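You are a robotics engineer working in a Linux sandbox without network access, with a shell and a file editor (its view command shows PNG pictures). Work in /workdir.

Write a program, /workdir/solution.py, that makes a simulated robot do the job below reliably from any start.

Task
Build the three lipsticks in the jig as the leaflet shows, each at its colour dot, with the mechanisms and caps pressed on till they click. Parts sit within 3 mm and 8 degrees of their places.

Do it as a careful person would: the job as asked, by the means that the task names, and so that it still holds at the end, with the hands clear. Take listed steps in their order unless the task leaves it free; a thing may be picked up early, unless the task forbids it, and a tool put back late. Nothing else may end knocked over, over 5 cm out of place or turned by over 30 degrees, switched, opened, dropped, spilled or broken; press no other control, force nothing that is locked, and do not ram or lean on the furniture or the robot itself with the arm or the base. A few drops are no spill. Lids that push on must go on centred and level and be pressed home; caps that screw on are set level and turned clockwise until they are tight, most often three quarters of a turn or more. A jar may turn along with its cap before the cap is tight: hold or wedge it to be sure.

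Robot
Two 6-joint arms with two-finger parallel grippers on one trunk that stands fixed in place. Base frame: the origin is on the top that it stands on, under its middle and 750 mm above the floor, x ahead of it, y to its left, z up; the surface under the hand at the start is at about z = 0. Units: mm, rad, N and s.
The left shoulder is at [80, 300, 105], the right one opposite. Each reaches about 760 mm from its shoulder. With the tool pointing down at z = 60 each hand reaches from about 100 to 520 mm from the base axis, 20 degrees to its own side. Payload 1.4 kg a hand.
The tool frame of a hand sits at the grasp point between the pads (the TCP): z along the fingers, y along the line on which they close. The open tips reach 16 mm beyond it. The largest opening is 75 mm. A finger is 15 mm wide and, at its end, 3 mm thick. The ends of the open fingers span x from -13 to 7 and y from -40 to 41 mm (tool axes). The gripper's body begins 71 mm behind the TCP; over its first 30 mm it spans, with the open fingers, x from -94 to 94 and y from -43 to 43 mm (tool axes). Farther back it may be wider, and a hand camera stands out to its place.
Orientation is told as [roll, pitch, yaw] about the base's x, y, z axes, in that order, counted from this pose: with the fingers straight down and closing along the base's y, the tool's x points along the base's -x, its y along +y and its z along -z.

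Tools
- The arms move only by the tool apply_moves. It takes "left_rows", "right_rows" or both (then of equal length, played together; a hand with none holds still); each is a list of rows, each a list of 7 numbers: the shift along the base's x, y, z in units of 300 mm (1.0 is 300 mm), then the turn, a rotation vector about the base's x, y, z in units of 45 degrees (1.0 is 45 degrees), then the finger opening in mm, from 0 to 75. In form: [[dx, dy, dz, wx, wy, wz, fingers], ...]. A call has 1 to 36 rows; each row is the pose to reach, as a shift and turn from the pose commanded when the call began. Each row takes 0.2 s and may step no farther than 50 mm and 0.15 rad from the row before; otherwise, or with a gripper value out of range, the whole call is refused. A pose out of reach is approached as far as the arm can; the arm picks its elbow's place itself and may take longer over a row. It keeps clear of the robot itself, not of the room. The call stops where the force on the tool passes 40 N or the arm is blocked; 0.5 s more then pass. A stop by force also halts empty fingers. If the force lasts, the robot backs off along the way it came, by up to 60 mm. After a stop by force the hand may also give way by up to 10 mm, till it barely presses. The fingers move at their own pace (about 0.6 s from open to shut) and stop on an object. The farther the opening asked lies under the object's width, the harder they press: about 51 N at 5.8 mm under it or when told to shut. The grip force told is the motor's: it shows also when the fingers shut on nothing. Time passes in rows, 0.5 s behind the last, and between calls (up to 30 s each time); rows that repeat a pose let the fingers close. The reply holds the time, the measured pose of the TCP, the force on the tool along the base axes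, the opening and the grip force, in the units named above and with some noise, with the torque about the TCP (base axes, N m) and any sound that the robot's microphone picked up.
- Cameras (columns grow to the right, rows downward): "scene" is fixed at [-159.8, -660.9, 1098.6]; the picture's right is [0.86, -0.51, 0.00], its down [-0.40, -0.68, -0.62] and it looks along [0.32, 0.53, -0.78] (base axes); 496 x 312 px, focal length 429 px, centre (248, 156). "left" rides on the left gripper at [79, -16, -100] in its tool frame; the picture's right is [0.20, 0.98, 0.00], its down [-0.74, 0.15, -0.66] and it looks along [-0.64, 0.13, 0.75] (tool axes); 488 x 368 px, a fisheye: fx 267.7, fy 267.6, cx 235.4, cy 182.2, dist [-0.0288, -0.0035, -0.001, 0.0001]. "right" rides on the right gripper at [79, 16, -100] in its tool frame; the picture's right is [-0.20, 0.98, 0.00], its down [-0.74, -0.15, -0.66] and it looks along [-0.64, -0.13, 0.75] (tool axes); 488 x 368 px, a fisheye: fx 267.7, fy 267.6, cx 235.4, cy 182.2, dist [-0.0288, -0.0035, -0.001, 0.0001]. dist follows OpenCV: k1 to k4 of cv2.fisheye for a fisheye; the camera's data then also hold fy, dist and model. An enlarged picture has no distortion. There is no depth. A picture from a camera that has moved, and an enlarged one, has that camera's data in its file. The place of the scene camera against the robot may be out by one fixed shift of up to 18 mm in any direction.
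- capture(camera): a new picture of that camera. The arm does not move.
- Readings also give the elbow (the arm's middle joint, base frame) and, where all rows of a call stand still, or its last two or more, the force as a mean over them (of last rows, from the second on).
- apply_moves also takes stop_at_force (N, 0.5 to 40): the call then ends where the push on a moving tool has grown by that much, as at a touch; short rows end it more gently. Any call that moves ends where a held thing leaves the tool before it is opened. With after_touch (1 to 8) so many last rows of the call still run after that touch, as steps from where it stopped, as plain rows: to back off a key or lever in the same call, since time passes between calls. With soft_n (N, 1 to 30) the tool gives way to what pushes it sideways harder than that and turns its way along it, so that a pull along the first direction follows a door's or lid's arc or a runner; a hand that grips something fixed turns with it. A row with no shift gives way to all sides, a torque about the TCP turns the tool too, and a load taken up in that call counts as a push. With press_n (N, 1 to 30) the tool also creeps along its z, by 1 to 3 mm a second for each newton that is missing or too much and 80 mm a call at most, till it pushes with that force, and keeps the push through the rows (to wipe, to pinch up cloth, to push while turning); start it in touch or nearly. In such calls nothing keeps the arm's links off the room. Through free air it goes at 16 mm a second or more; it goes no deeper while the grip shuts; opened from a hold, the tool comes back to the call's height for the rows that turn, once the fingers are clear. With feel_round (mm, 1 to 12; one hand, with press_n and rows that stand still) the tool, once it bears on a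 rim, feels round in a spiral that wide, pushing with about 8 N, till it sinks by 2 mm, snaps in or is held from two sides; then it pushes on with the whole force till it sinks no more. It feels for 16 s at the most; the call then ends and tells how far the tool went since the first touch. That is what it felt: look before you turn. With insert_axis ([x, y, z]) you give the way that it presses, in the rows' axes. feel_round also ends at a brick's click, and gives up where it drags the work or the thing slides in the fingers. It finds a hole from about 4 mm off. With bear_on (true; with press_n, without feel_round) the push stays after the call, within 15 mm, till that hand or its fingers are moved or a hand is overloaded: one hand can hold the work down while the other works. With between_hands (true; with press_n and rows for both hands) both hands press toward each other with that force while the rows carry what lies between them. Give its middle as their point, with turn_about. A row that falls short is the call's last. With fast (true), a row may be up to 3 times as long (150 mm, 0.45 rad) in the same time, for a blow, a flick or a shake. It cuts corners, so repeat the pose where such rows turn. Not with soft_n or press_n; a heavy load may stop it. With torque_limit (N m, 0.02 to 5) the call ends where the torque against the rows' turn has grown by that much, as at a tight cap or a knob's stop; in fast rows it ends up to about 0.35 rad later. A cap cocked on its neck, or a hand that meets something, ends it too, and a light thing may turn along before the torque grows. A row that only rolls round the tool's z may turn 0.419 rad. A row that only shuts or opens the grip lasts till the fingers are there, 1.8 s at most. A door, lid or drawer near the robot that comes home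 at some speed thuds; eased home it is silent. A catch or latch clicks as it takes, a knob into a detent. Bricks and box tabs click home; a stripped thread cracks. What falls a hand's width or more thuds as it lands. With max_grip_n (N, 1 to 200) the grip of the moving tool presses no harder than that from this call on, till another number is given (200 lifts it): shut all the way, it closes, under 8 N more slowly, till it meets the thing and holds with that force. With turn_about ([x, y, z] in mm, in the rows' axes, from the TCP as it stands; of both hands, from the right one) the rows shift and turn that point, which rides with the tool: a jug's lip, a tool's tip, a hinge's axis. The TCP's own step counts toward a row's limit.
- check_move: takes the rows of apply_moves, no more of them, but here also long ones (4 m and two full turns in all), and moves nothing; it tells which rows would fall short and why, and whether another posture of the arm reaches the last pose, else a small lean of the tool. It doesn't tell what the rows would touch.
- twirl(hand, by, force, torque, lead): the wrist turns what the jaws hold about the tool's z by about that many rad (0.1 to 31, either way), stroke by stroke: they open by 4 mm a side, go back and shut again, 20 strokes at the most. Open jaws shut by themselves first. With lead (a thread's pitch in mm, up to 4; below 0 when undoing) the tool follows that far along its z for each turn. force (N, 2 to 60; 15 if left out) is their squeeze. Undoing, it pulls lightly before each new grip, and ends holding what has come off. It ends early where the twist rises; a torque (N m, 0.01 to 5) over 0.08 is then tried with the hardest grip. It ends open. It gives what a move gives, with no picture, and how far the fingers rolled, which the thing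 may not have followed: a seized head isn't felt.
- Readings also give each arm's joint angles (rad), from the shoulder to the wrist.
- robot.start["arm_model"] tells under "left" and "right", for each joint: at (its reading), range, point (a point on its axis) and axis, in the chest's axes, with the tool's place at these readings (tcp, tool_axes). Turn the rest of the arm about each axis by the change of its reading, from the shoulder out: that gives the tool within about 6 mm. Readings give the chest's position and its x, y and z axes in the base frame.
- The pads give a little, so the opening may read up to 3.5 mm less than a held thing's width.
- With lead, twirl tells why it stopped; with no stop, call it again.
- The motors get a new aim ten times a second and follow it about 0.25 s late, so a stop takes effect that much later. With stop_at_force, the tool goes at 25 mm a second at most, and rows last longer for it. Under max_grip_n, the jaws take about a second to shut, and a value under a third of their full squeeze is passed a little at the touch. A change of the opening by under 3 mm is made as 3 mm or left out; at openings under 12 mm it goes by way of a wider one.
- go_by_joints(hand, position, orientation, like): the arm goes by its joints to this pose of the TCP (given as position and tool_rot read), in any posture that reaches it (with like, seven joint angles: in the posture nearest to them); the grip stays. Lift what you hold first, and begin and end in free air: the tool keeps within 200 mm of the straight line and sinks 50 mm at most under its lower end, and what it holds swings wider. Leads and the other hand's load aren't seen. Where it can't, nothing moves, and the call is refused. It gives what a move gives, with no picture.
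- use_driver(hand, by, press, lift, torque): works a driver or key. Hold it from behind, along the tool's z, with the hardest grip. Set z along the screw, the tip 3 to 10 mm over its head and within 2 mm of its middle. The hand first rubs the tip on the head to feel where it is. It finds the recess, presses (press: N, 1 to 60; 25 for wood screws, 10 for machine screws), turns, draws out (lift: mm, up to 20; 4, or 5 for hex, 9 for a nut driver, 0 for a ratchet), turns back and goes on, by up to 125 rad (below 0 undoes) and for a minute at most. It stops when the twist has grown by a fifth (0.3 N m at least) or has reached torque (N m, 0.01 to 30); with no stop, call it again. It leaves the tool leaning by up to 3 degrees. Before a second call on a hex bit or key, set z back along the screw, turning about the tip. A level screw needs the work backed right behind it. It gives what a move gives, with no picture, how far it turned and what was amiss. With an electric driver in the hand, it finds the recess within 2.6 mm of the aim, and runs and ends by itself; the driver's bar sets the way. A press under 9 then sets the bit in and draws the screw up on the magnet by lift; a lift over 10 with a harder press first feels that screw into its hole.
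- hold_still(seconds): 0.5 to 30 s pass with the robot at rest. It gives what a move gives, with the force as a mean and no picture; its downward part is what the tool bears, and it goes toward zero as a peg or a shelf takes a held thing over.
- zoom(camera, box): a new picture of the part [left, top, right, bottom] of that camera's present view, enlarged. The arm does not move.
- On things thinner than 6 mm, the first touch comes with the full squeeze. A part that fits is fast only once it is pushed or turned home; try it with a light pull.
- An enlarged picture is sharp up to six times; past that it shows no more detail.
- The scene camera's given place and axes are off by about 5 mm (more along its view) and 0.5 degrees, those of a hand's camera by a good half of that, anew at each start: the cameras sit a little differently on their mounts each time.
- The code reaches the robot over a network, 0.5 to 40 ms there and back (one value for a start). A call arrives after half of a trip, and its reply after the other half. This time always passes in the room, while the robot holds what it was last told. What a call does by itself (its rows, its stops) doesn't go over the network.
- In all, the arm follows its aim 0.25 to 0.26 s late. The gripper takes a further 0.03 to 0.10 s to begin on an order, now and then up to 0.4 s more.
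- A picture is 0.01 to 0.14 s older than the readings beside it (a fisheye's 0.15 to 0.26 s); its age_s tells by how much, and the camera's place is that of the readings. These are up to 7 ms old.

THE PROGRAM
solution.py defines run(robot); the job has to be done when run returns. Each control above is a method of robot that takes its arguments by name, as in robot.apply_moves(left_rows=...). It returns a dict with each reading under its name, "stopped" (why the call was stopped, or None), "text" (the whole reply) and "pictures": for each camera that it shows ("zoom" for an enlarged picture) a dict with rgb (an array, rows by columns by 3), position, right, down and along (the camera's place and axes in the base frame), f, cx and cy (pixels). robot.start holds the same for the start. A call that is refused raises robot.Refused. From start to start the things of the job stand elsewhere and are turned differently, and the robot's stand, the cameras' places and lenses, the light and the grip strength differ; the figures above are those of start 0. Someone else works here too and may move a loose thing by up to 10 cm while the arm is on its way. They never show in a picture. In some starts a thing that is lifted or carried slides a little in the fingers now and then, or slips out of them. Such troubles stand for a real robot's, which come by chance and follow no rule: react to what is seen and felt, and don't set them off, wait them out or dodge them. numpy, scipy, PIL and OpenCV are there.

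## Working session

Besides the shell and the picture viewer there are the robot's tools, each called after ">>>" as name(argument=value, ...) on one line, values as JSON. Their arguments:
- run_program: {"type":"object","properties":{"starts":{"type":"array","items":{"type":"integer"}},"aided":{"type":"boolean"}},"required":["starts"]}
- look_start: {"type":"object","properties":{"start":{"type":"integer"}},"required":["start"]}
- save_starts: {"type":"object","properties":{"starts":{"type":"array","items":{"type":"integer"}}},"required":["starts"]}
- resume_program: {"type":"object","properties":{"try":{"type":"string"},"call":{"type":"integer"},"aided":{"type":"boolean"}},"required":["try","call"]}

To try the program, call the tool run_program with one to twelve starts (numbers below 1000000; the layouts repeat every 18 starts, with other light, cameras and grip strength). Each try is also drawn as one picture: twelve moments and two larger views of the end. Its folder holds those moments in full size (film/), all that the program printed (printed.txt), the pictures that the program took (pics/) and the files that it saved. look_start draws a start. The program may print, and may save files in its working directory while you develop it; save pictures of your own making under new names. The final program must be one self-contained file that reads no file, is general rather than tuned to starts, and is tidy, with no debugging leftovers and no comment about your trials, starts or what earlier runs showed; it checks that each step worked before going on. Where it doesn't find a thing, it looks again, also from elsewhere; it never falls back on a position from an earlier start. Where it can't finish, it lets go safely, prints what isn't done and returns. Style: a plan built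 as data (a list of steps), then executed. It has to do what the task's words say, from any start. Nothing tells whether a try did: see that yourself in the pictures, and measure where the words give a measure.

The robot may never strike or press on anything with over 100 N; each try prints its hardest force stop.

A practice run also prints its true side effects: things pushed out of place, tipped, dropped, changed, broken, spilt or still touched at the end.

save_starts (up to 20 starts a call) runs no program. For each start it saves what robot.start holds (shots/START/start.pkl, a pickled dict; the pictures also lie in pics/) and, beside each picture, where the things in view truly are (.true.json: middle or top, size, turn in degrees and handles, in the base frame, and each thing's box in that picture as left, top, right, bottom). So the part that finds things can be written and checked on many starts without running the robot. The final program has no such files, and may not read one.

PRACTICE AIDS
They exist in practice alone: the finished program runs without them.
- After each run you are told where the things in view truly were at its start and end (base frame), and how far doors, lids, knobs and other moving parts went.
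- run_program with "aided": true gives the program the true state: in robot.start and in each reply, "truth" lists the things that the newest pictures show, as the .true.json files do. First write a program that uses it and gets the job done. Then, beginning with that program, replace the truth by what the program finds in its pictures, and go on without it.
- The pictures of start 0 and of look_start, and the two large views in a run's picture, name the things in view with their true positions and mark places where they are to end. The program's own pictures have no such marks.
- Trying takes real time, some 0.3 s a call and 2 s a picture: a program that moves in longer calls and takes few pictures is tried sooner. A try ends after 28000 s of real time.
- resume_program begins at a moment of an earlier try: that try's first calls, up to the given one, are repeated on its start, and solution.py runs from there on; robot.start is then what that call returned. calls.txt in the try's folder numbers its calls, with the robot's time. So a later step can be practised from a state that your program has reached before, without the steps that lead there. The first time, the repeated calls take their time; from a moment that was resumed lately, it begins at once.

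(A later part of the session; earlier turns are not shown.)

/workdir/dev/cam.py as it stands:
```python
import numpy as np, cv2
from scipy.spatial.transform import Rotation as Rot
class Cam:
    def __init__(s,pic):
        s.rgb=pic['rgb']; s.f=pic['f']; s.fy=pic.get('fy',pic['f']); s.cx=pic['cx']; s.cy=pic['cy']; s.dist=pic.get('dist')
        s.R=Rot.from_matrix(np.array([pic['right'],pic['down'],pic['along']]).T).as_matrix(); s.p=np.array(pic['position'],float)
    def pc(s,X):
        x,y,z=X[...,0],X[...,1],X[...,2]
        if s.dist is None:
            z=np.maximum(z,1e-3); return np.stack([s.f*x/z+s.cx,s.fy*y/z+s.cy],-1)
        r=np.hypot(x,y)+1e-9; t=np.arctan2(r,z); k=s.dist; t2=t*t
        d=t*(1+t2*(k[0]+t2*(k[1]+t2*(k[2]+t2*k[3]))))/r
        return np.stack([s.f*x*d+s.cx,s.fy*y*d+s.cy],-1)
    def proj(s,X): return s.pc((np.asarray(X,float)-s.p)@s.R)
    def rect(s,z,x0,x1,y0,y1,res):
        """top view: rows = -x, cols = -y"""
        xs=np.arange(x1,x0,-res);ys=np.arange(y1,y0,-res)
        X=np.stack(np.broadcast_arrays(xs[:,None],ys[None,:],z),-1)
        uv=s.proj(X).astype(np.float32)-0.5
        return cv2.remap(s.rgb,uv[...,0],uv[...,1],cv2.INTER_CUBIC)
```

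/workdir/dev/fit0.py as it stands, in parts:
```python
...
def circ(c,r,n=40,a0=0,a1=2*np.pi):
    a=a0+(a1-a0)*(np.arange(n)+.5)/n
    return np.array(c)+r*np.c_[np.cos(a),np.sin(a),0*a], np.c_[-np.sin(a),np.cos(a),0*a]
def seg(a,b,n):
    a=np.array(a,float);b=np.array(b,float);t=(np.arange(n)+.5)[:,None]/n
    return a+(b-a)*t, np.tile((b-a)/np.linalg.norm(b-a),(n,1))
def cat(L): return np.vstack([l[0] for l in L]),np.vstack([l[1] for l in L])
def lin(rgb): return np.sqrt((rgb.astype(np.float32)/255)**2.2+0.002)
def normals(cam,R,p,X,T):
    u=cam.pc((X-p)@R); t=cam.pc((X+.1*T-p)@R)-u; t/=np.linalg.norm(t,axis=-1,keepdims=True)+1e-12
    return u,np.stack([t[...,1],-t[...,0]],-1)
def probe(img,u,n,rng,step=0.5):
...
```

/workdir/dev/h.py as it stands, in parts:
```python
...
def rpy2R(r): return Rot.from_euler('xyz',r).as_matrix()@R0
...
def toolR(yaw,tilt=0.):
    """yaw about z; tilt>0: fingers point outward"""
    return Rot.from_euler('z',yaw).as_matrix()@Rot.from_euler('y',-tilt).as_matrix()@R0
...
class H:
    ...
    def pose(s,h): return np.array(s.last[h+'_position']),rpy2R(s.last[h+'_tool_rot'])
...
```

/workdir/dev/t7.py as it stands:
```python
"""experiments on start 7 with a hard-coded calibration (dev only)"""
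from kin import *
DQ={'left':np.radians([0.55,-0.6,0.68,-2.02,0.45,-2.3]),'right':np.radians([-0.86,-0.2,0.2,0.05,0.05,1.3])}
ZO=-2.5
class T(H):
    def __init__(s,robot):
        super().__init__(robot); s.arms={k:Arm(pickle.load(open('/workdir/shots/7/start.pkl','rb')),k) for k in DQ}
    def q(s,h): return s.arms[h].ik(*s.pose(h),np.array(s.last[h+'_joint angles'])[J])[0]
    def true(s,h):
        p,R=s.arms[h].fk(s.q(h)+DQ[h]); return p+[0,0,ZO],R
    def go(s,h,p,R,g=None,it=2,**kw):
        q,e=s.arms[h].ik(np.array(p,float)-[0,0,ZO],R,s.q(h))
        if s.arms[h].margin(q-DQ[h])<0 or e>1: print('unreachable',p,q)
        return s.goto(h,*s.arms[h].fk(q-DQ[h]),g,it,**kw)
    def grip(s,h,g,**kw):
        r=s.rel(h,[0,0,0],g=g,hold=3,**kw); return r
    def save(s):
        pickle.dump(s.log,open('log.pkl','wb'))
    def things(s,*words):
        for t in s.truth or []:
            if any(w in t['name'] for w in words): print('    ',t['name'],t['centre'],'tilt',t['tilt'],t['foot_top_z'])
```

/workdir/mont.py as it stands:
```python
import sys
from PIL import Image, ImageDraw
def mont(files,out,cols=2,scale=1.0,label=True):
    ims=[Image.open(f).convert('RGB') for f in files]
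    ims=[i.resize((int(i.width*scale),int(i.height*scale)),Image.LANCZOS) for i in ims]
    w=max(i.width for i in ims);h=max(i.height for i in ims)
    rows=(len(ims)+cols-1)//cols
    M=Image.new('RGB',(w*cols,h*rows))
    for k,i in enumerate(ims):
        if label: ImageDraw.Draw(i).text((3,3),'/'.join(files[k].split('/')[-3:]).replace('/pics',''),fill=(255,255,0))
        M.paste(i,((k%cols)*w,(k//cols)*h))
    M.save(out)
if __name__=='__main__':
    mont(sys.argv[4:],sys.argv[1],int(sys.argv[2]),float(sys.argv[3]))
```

View /tmp/m.png

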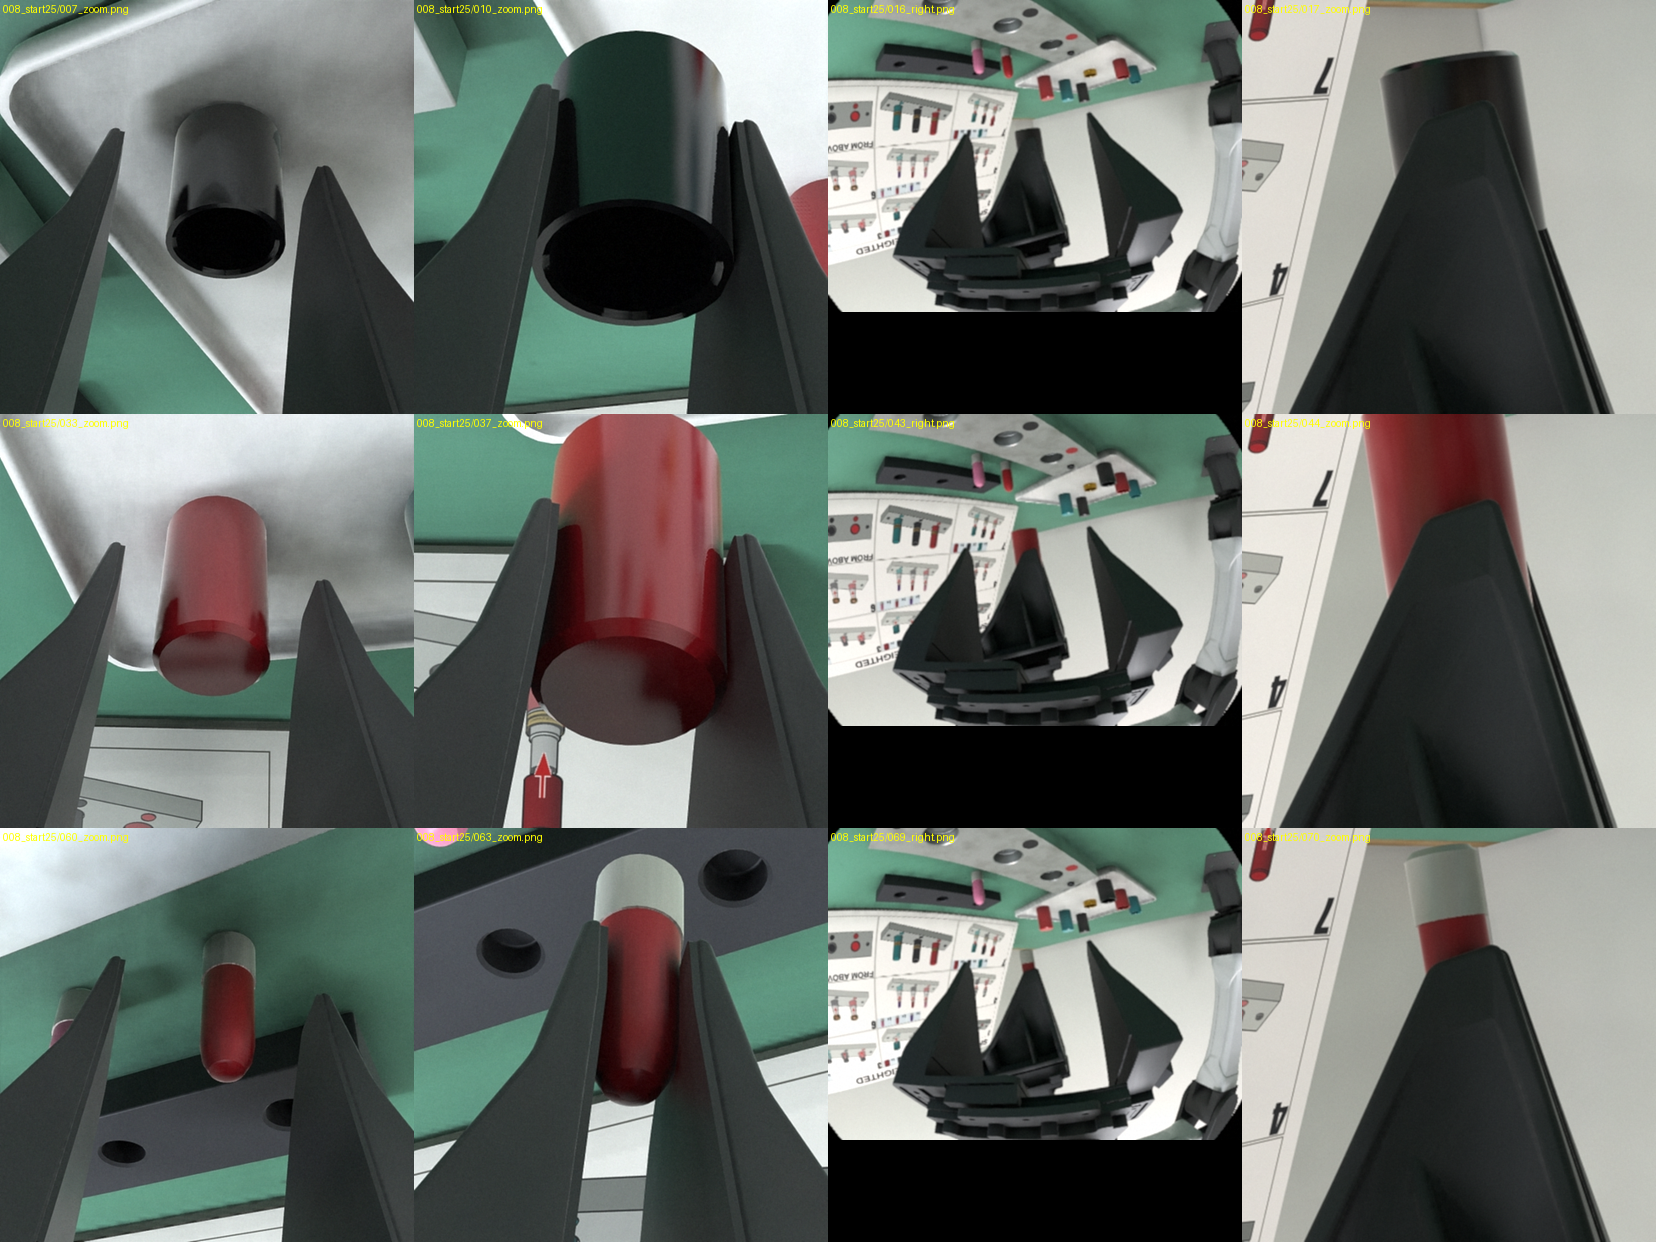

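View /tmp/m2.png

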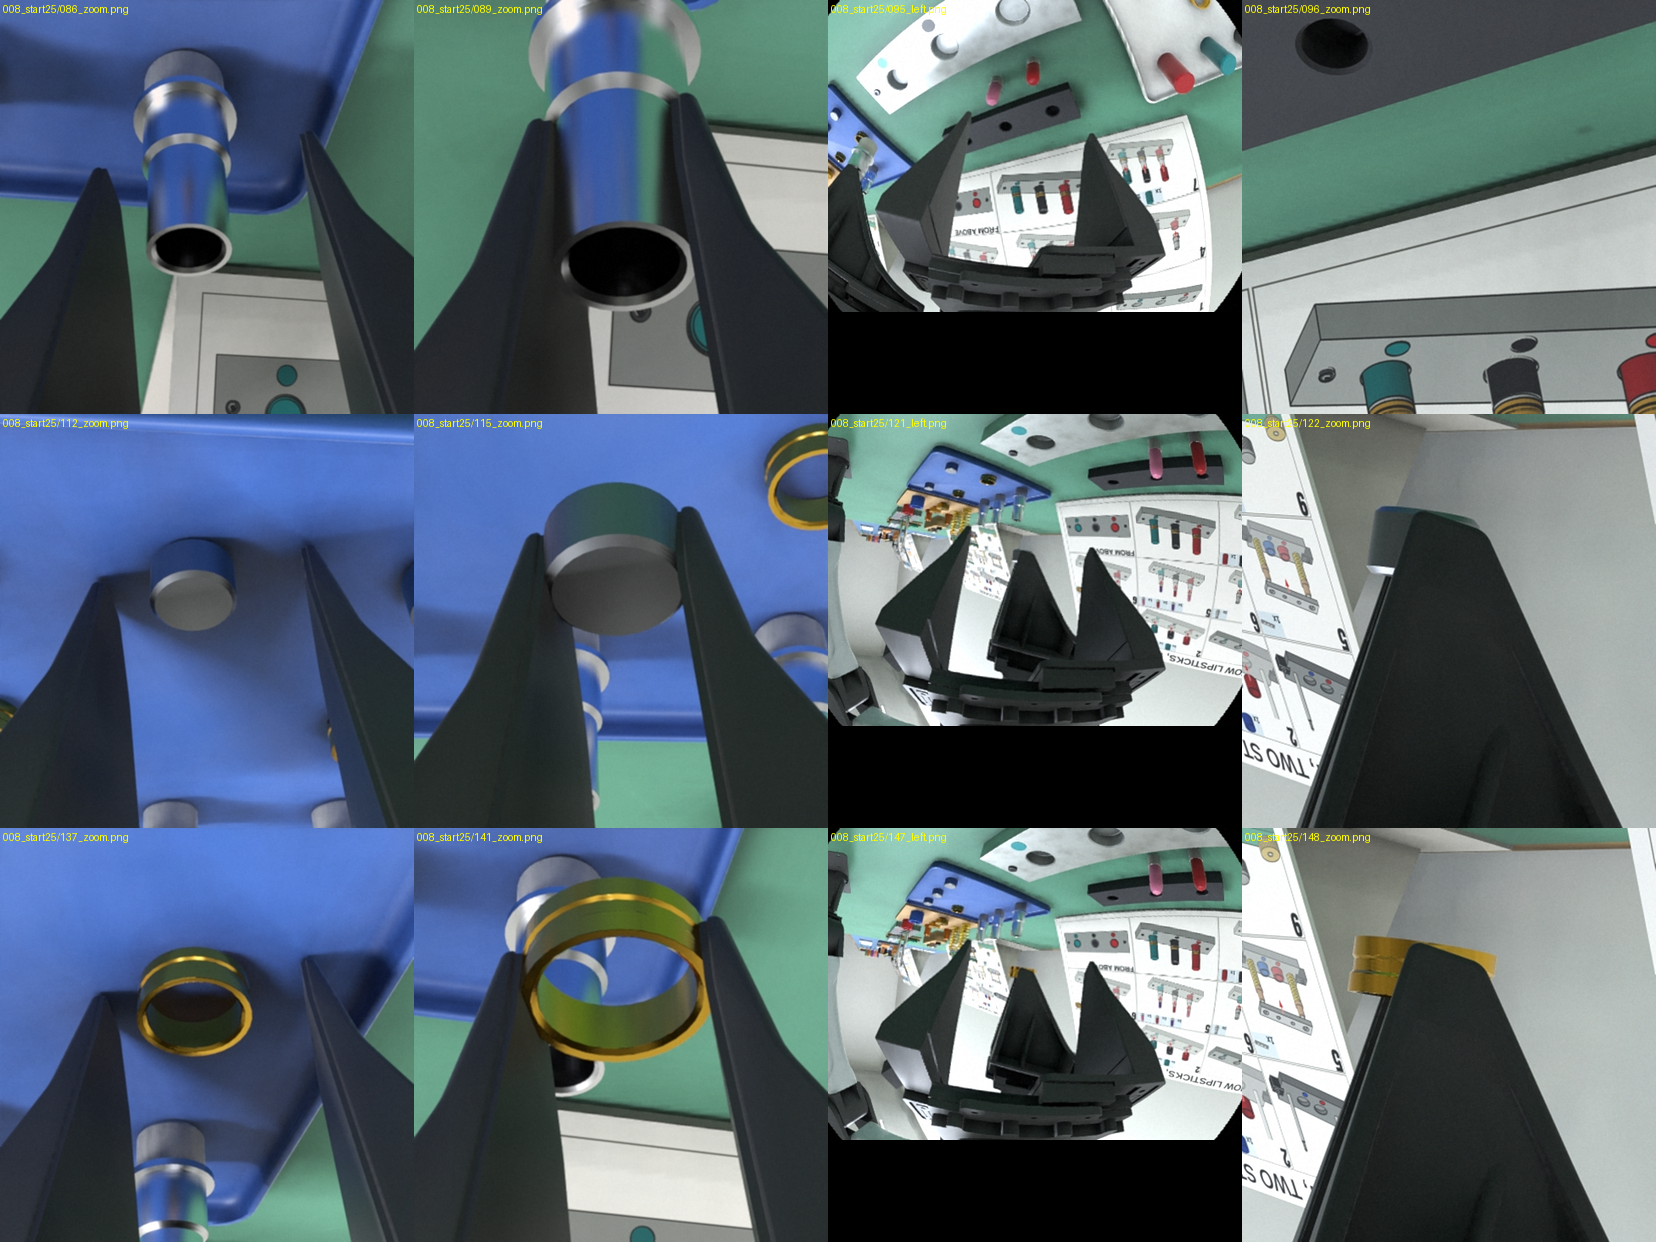

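```bash
cd /workdir
cat > solution.py <<'EOF'
import sys; sys.path.insert(0,'/workdir/dev')
from t7 import *
from cam import Cam
def run(robot):
    h=T(robot)
    def view(hand,P,dist,tilt,dyaw,tag,half=42):
        P=np.array(P,float);s=-16 if hand=='left' else 16
        R=toolR(az(hand,P)+dyaw,np.radians(tilt))
        ray=np.array([-0.45,-s/160,1.0]);ray/=np.linalg.norm(ray)
        m=np.array([79,s,-100]);cam=P-dist*(R@ray);p=cam-R@m
        h.go(hand,p+[0,0,25],R,it=1);h.go(hand,p,R,it=1);h.rel(hand,[0,0,0],hold=1)
        c=Cam(h.pic(hand,None,tag+' wide'));pt,Rt=h.true(hand);pr,Rr=h.pose(hand)
        Xr=pr+Rr@Rt.T@(P-pt);u=c.proj(Xr)
        h.pic(hand,[u[0]-half,u[1]-half,u[0]+half,u[1]+half],tag);h.log[-1]['true']=(pt,Rt,P)
        h.go(hand,p+[0,0,25],R,it=1)
    for hand,P,tag,d in (('left',[249,255,19],'base',190),('left',[377,218,24],'cap',200),('left',[309,264,9],'collar',195),('left',[339,88,20],'bullet',190),('left',[284,95,20],'hole',185),
                  ('right',[256,-243,10],'weight',175),('right',[375,-185,31],'mech',200)):
        for tilt,dy in ((-10,0.3),(12,-0.3),(32,0)):
            view(hand,P,d,tilt,dy,tag)
        if tag=='hole': h.go('left',[300,300,130],toolR(0,.1))
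    h.save()
EOF
```

```text
(no output)
```

>>> run_program(starts=[25])

```text
start 25: the program ran to its end; ended at 97 s after 128 calls; force stops 0; side effects: none; picture: runs/009_start25/film.png
truly, at the start (base frame, mm): red lipstick base middle [249.0, 255.0, 19.0], turned -81.0 degrees; steel weight middle [255.0, -187.0, 10.0], turned -89.0 degrees; pink dummy bullet middle [340.0, 46.0, 20.0], turned 75.0 degrees; gold collar middle [309.0, 264.0, 9.0], turned -81.0 degrees; black lipstick base middle [258.0, 199.0, 19.0], turned -81.0 degrees; steel weight middle [256.0, -243.0, 10.0], turned -89.0 degrees; red dummy bullet middle [339.0, 88.0, 20.0], turned 145.0 degrees; gold collar middle [315.0, -186.0, 9.0], turned -89.0 degrees; teal lipstick base middle [240.0, 310.0, 19.0], turned -81.0 degrees; steel weight middle [257.0, -299.0, 10.0], turned -89.0 degrees; purple dummy bullet middle [90.0, -11.0, 20.0], turned -21.0 degrees; gold collar middle [317.0, -298.0, 9.0], turned -89.0 degrees; silver mechanism middle [375.0, -185.0, 31.0], turned -89.0 degrees; red lipstick cap middle [377.0, 218.0, 24.0], turned -81.0 degrees; silver mechanism middle [376.0, -241.0, 31.0], turned -89.0 degrees; black lipstick cap middle [359.0, 329.0, 24.0], turned -81.0 degrees
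truly, at the end (base frame, mm): red lipstick base middle [249.0, 255.0, 19.0], turned -81.0 degrees; steel weight middle [255.0, -187.0, 10.0], turned -89.0 degrees; pink dummy bullet middle [340.0, 46.0, 20.0], turned 75.0 degrees; gold collar middle [309.0, 264.0, 9.0], turned -81.0 degrees; black lipstick base middle [258.0, 199.0, 19.0], turned -81.0 degrees; steel weight middle [256.0, -243.0, 10.0], turned -89.0 degrees; red dummy bullet middle [339.0, 88.0, 20.0], turned 145.0 degrees; gold collar middle [315.0, -186.0, 9.0], turned -89.0 degrees; teal lipstick base middle [240.0, 310.0, 19.0], turned -81.0 degrees; steel weight middle [257.0, -299.0, 10.0], turned -89.0 degrees; purple dummy bullet middle [90.0, -11.0, 20.0], turned -21.0 degrees; gold collar middle [317.0, -298.0, 9.0], turned -89.0 degrees; silver mechanism middle [375.0, -185.0, 31.0], turned -89.0 degrees; red lipstick cap middle [377.0, 218.0, 24.0], turned -81.0 degrees; silver mechanism middle [376.0, -241.0, 31.0], turned -89.0 degrees; black lipstick cap middle [359.0, 329.0, 24.0], turned -81.0 degrees
unreachable [388.57149612 216.3773498  129.86520837] [0.19769567 0.61544273 1.03236403 1.66308155 1.52874053 0.24097588]
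unreachable [388.57149612 216.3773498  104.86520837] [0.19769572 0.60177662 1.15402263 1.5550906  1.52874061 0.24097579]
unreachable [388.57149612 216.3773498  129.86520837] [0.1976957  0.61544564 1.032359   1.66308484 1.52874059 0.24097581]
unreachable [351.65681308  82.04726818 116.21199888] [0.59368045 0.74465443 0.87179349 1.69446992 1.52885331 0.24031655]
unreachable [351.65681308  82.04726818  91.21199888] [0.5936804  0.72453157 1.00629237 1.58009185 1.52885323 0.24031667]
unreachable [351.65681308  82.04726818 116.21199888] [0.59368045 0.74465482 0.8717928  1.69447036 1.52885332 0.24031654]
unreachable [297.36147737  87.80547259 111.38539414] [0.67634389 0.50927393 1.27176394 1.5302315  1.53032113 0.23173927]
unreachable [297.36147737  87.80547259 111.38539414] [0.67634395 0.50927784 1.27175762 1.53023593 1.53032132 0.23173912]
unreachable [ 382.83178904 -176.32846055  136.86520837] [ 0.41407186  0.6604963   0.93053547  1.72041403  1.61139638 -0.2323963 ]
unreachable [ 382.83178904 -176.32846055  111.86520837] [ 0.41407188  0.63826599  1.06755597  1.60562317  1.61139641 -0.23239635]
unreachable [ 382.83178904 -176.32846055  136.86520837] [ 0.41407192  0.66049035  0.93054589  1.72040735  1.61139649 -0.23239644]
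```

```bash
cd /workdir; F=($(ls runs/009_start25/pics/*zoom.png)); python3 mont.py /tmp/m.png 6 0.62 ${F[@]}
```

```text
(no output)
```

View /tmp/m.png

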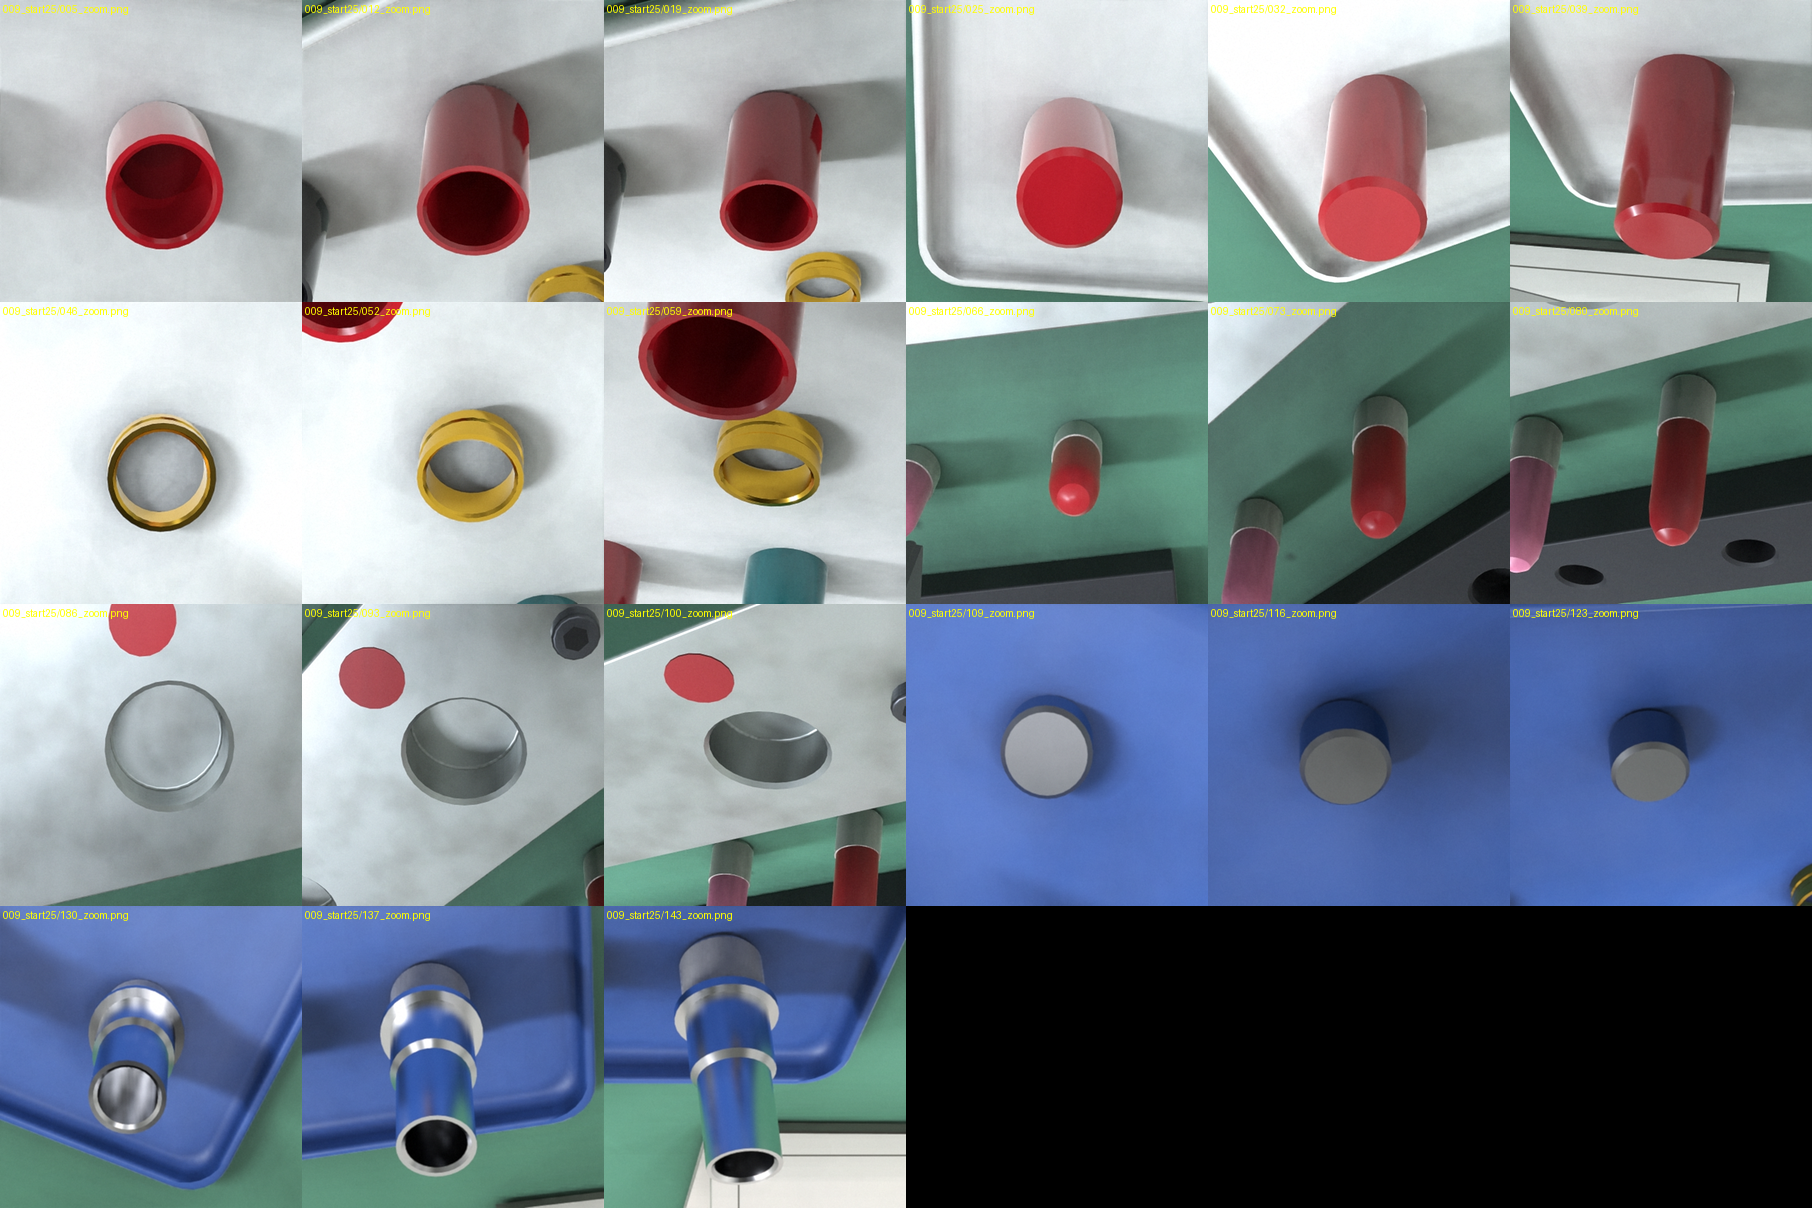

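```bash
cd /workdir; cat > dev/metro.py <<'EOF'
import sys; sys.path.insert(0,'/workdir/dev')
from fit0 import *
from kin import *
from PIL import Image
np.set_printoptions(suppress=True,linewidth=160,precision=2)
L=pickle.load(open('runs/009_start25/log.pkl','rb'))
# name: params, profile(params), rims idx, flanks idx
M={
'base':(dict(R=12,H=30,r1=10.6,r2=9.8,c=.8,cb=.6),lambda P:[(0,0),(P['R']-P['cb'],0),(P['R'],P['cb']),(P['R'],P['H']),(P['r1'],P['H']),(P['r2'],P['H']-P['c']),(P['r2'],3),(0,3)],[2,3,4,5],[2],4),
'cap':(dict(R=12,H=40,r1=10.5,c=1.5,cb=.0),lambda P:[(10,0),(P['R'],0),(P['R'],P['H']-P['c']),(P['r1'],P['H']),(0,P['H']),(0,38),(10,38)],[1,2,3],[1],4),
'collar':(dict(R=12,H=9,r1=10.8,r2=10,c=.8,g0=3.8,g1=5.2,cb=.8),lambda P:[(P['r1'],0),(P['R'],0),(P['R'],P['g0']),(P['R'],P['g1']),(P['R'],P['H']),(P['r1'],P['H']),(P['r2'],P['H']-P['c']),(P['r2'],P['cb'])],[1,2,3,4,5,6,7],[],4),
'bullet':(dict(R=6,hc=12,r=5.6,z1=30,r2=3.4,z2=37,H=39,cb=.8),lambda P:[(0,0),(P['R']-P['cb'],0),(P['R'],P['cb']),(P['R'],P['hc']),(P['r'],P['hc']),(P['r'],P['z1']),(P['r2'],P['z2']),(0,P['H'])],[2,3,4,6],[2,4,5],0),
'weight':(dict(R=9,H=11,r1=8.2,c=.8,cb=.8),lambda P:[(0,0),(P['R']-P['cb'],0),(P['R'],P['cb']),(P['R'],P['H']-P['c']),(P['r1'],P['H']),(0,P['H'])],[2,3,4],[2],4),
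'mech':(dict(rp=9.5,cb=1,z1=12,R=12,z2=14,rs=9.7,z3=28,z4=29.5,rt=8,H=54,r1=7.2,r2=6.4,c=.8),lambda P:[(0,0),(P['rp']-P['cb'],0),(P['rp'],P['cb']),(P['rp'],P['z1']),(P['R'],P['z1']),(P['R'],P['z2']),(P['rs'],P['z2']),(P['rs'],P['z3']),(P['rt'],P['z4']),(P['rt'],P['H']),(P['r1'],P['H']),(P['r2'],P['H']-P['c']),(P['r2'],30),(0,30)],[2,4,5,6,7,8,9,10,11],[2,8],4),
}
def solid(prof):
    m=np.zeros((800,200),np.uint8);cv2.fillPoly(m,[np.round((np.array(prof)+[0,5])*10).astype(np.int32)],1)
    m[:,0]=m[:,3];m[:,1]=m[:,3];return cv2.erode(m,np.ones((3,3)))
def visible(m,X,C):
    d=C-X;d/=np.linalg.norm(d,axis=1)[:,None];t=np.r_[np.arange(.4,6,.2),np.arange(6,70,.7)]
    P=X[:,None]+d[:,None]*t[None,:,None]
    r=np.clip((np.hypot(P[...,0],P[...,1])*10+.5).astype(int),0,199);z=np.clip(((P[...,2]+5)*10+.5).astype(int),0,799)
    return ~m[z,r].any(1)
def pts(prof,rims,flanks,C):
    o=[circ([0,0,prof[k][1]],prof[k][0],72) for k in rims]
    a=np.arctan2(C[1],C[0]);D=np.hypot(C[0],C[1])
    for k in flanks:
        (r0,z0),(r1,z1)=prof[k],prof[k+1];sl=(r1-r0)/(z1-z0)
        b=np.arccos(np.clip((r0+sl*(C[2]-z0))/D,-1,1))
        for s in (-1,1):
            e=np.array([np.cos(a+s*b),np.sin(a+s*b)]);o.append(seg([*(e*r0),z0],[*(e*r1),z1],16))
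    return cat(o)
def run(name):
    P0,pf,rims,flanks,z0=M[name];keys=list(P0);x0=np.array([P0[k] for k in keys],float)
    E=[e for e in L if e['tag']==name];cs=[];
    for e in E:
        c=Cam(e['pic']);pt,Rt,P=e['true'];h=e['cam'];pr=np.array(e['read'][h+'_position']);Rr=rpy2R(e['read'][h+'_tool_rot'])
        dR=Rot.from_rotvec(np.radians([0.19,0.26,0.51] if h=='left' else [0,0,-.1])).as_matrix();dm=np.array([-1.1,-4.2,-2] if h=='left' else [-.3,1.8,-1.4])
        c.R=Rt@Rr.T@c.R@dR;c.p=pt+Rt@Rr.T@(c.p-pr)+Rt@dm-[P[0],P[1],z0];c.img=cv2.GaussianBlur(lin(c.rgb),(0,0),0.8);c.p0=c.p.copy()
        X,T=pts(pf(P0),rims,flanks,c.p);v=visible(solid(pf(P0)),X,c.p);u,n=normals(c,c.R,c.p,X[v],T[v])
        b=cv2.GaussianBlur(c.img,(0,0),2); gx=cv2.Sobel(b,-1,1,0)/8;gy=cv2.Sobel(b,-1,0,1)/8
        G=np.stack(np.meshgrid(np.arange(-70,71,2),np.arange(-70,71,2)),-1).reshape(-1,1,2);ui=np.clip((u+G).astype(int),0,487)
        g=np.minimum(np.linalg.norm(gx[ui[...,1],ui[...,0]]*n[:,:1]+gy[ui[...,1],ui[...,0]]*n[:,1:],axis=-1),.02).sum(1);k=g.argmax()
        c.p=least_squares(lambda p:np.r_[(c.pc((X[v]-p)@c.R)-u-G[k,0]).ravel(),(p-c.p0)*30*0+((p-c.p0)@c.p0)*.5],c.p).x;cs.append(c)
    x=np.r_[x0,np.ravel([c.p for c in cs]),np.zeros(3*len(cs)),0,0,0];n0=len(x0);N=len(cs)
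    def unpack(x): return dict(zip(keys,x[:n0])),x[n0:n0+3*N].reshape(N,3),x[n0+3*N:n0+6*N].reshape(N,3)
    for rg in (6,5,4,3,3,2,2,2):
        P,C,W=unpack(x);obs=[]
        for c,p,w in zip(cs,C,W):
            R=Rot.from_rotvec(w).as_matrix()@c.R
            X,T=pts(pf(P),rims,flanks,p);v=visible(solid(pf(P)),X,p);u,n=normals(c,R,p,X,T);d,g=probe(c.img,u,n,rg);obs.append((u,n,d,v*np.minimum(g/.02,1)))
        def res(x):
            P,C,W=unpack(x);o=[]
            for c,p,w,(u,n,d,wt) in zip(cs,C,W,obs):
                X,T=pts(pf(P),rims,flanks,p);o+=[wt*(((c.pc((X-p)@Rot.from_rotvec(w).as_matrix()@c.R)-u)*n).sum(1)-d),w*300,(p-c.p0-x[-3:])*.3]
            return np.concatenate(o+[(x[:n0]-x0)*np.array([300 if k=='R' else .5 for k in keys])])
        r=least_squares(res,x,loss='soft_l1',f_scale=.4);x=r.x
    P,C,W=unpack(x);print(name,{k:round(float(v),2) for k,v in P.items()},'off',x[-3:],'dev',np.round([p-c.p0-x[-3:] for c,p in zip(cs,C)],1).tolist())
    ims=[]
    for c,(u,n,d,wt) in zip(cs,obs):
        m=u.mean(0).astype(int);im=cv2.resize(c.rgb,None,fx=2,fy=2,interpolation=cv2.INTER_CUBIC)
        for a in u[wt>.3]: im[int(a[1]*2),int(a[0]*2)]=(0,255,0)
        im=np.pad(im,((400,400),(400,400),(0,0)));hh=430 if name=='mech' else 330
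        ims.append(im[400+m[1]*2-hh:400+m[1]*2+hh,400+m[0]*2-230:400+m[0]*2+230])
    Image.fromarray(np.hstack(ims)).save(f'/tmp/o_{name}.png')
if __name__=='__main__':
    for n in sys.argv[1:]: run(n)
EOF
python3 dev/metro.py base cap collar bullet weight mech; python3 mont.py /tmp/m.png 1 1 /tmp/o_mech.png /tmp/o_bullet.png
```

```text
base {'R': 12.0, 'H': 30.29, 'r1': 10.76, 'r2': 9.95, 'c': 0.84, 'cb': 0.31} off [-5.47  2.06  3.67] dev [[0.5, 0.2, -0.9], [0.3, 0.1, 0.3], [-0.9, -0.4, 0.4]]
cap {'R': 12.0, 'H': 40.11, 'r1': 10.51, 'c': 1.54, 'cb': 0.0} off [-4.68  2.37  2.85] dev [[-0.5, -0.4, -0.9], [0.7, 0.7, 0.2], [-0.2, -0.2, 0.6]]
collar {'R': 12.0, 'H': 9.01, 'r1': 10.76, 'r2': 10.09, 'c': 0.78, 'g0': 2.96, 'g1': 3.97, 'cb': 0.49} off [-4.43  2.29  3.59] dev [[0.4, -0.2, 0.1], [0.2, 0.4, 0.3], [-0.7, -0.2, -0.5]]
bullet {'R': 6.0, 'hc': 11.08, 'r': 5.94, 'z1': 33.5, 'r2': 3.77, 'z2': 37.71, 'H': 39.0, 'cb': -0.7} off [-4.73  3.52  3.57] dev [[2.5, -0.4, -2.5], [-0.1, 1.0, 1.2], [-1.7, -0.4, 0.3]]
weight {'R': 9.0, 'H': 11.39, 'r1': 8.01, 'c': 1.06, 'cb': 0.41} off [0.58 0.05 2.33] dev [[1.6, 0.1, -1.1], [-0.4, -0.4, 0.3], [-0.8, 0.2, 0.6]]
mech {'rp': 9.46, 'cb': 1.19, 'z1': 13.75, 'R': 12.0, 'z2': 13.75, 'rs': 9.69, 'z3': 28.69, 'z4': 28.83, 'rt': 8.29, 'H': 52.74, 'r1': 7.22, 'r2': 6.49, 'c': 0.96} off [ 2.17  1.93 -1.39] dev [[0.6, -0.3, -0.5], [-0.2, -0.7, 3.5], [-0.4, 1.2, -0.9]]
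```

View /tmp/m.png

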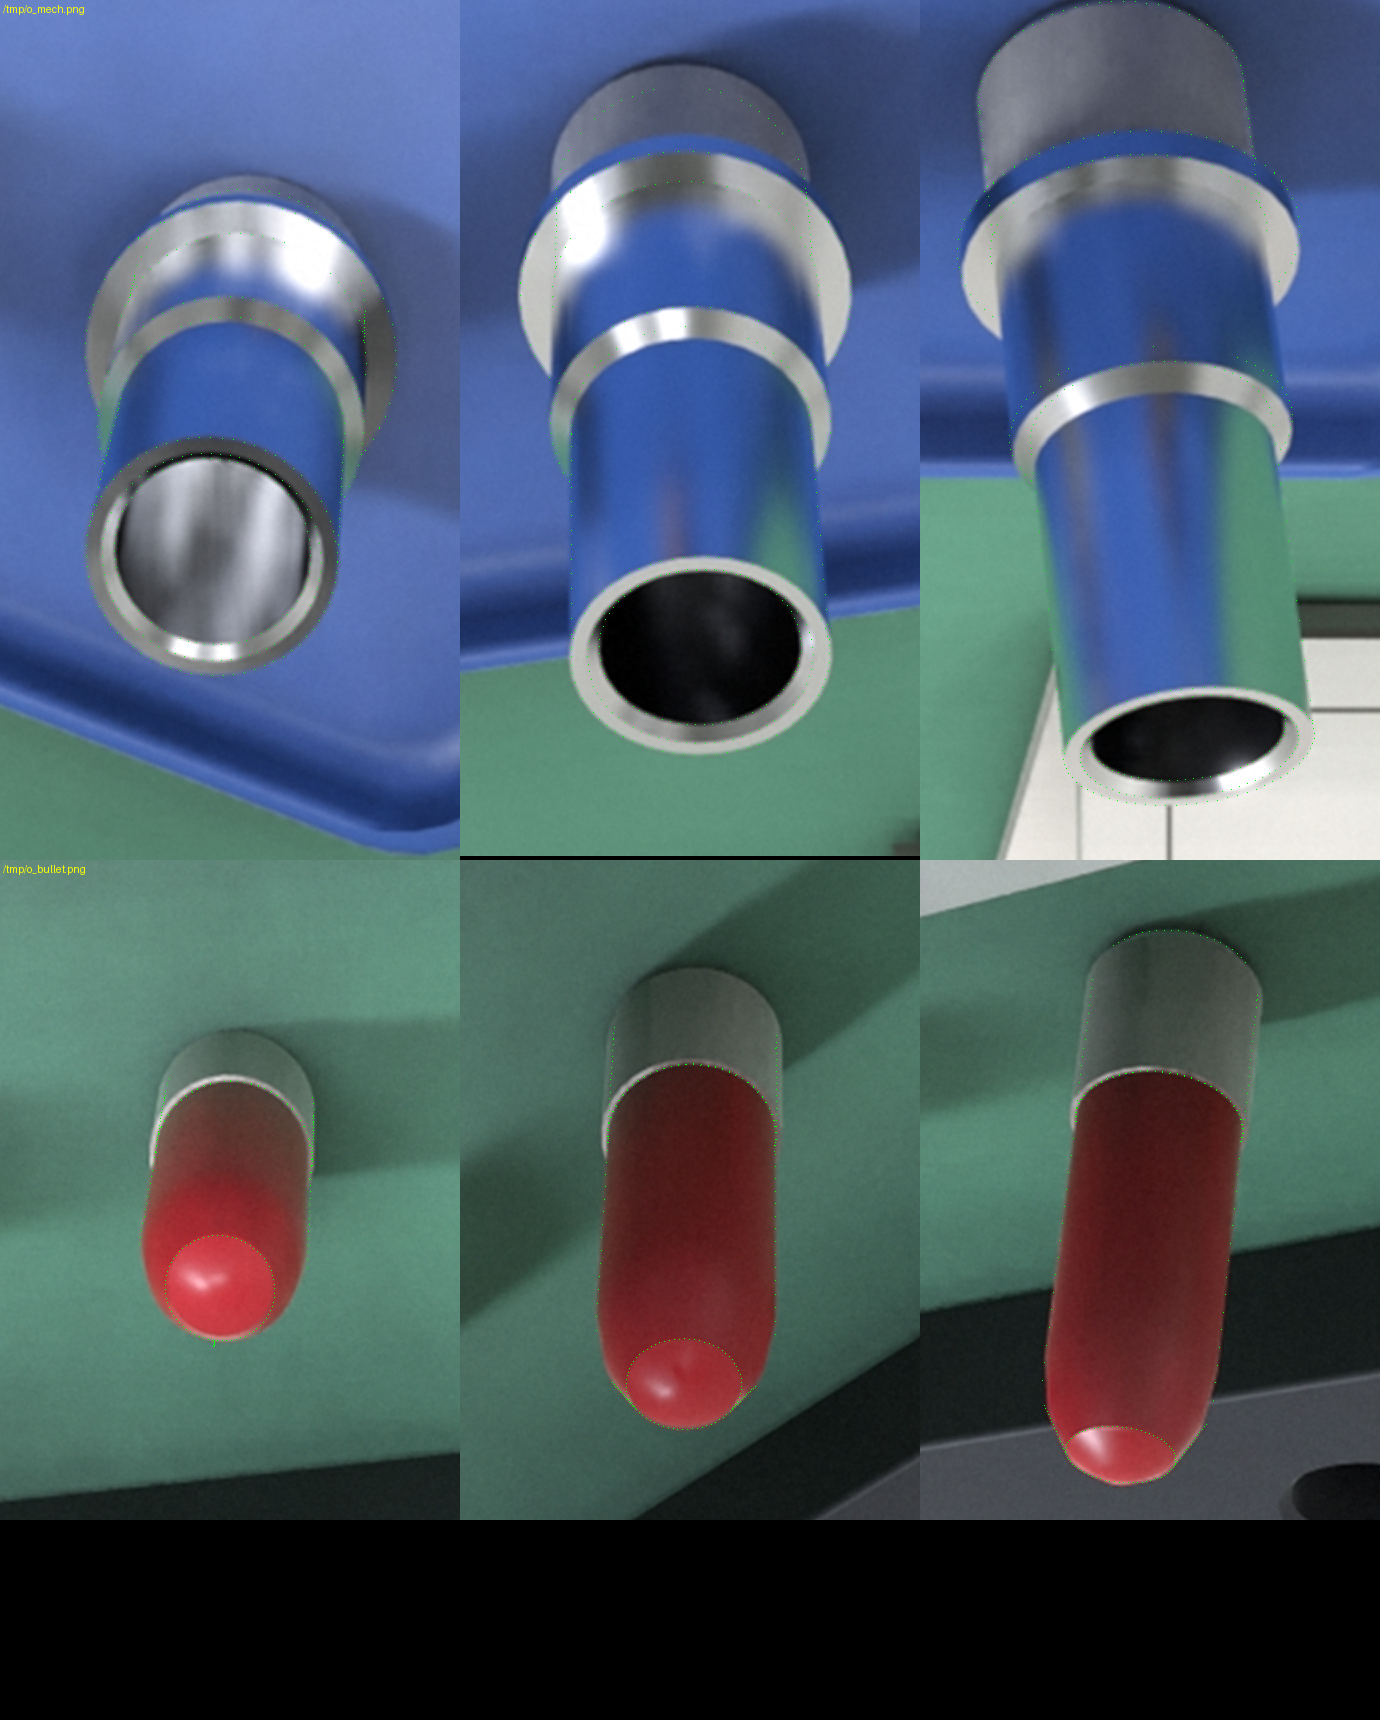

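```bash
cd /workdir; python3 - <<'EOF'
import re
s=open('dev/metro.py').read()
s=s.replace("dict(rp=9.5,cb=1,z1=12,R=12,z2=14,rs=9.7,z3=28,z4=29.5,rt=8,H=54,r1=7.2,r2=6.4,c=.8)","dict(rp=9.6,cb=.8,z1=13.2,R=12,z2=15,rs=9.7,z3=29.6,z4=30.4,rt=8.2,H=54,r1=7.2,r2=6.45,c=.8)")
s=s.replace("dict(R=6,hc=12,r=5.6,z1=30,r2=3.4,z2=37,H=39,cb=.8)","dict(R=6.1,hc=11,r=5.75,z1=32,r2=3.6,z2=37,H=39,cb=.6)")
s=s.replace("300 if k=='R' else .5","300 if k==('z2' if name=='bullet' else 'R') else .5")
s=s.replace("for rg in (6,5,4,3,3,2,2,2)","for rg in (4,3,3,2,2,2,1.5,1.5)")
open('dev/metro.py','w').write(s)
EOF
python3 dev/metro.py bullet mech; python3 -c "
from PIL import Image
a=Image.open('/tmp/o_mech.png').crop((460,0,1380,860));b=Image.open('/tmp/o_bullet.png').crop((460,0,1380,660))
m=Image.new('RGB',(1840,860));m.paste(a,(0,0));m.paste(b,(920,0));m.save('/tmp/m.png')"
```

```text
bullet {'R': 5.85, 'hc': 11.04, 'r': 5.78, 'z1': 32.91, 'r2': 3.67, 'z2': 37.0, 'H': 39.0, 'cb': -0.43} off [-1.99  1.91 -0.09] dev [[1.3, 0.4, -4.4], [-0.4, 0.4, 0.6], [-0.6, -0.9, 0.8]]
mech {'rp': 9.74, 'cb': 0.59, 'z1': 13.16, 'R': 12.0, 'z2': 15.17, 'rs': 9.7, 'z3': 29.66, 'z4': 31.21, 'rt': 8.38, 'H': 53.24, 'r1': 7.34, 'r2': 6.55, 'c': 0.92} off [-0.55  1.69  0.15] dev [[0.9, -0.6, -1.2], [-0.3, -0.1, 0.4], [-0.5, 0.8, 0.5]]
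```

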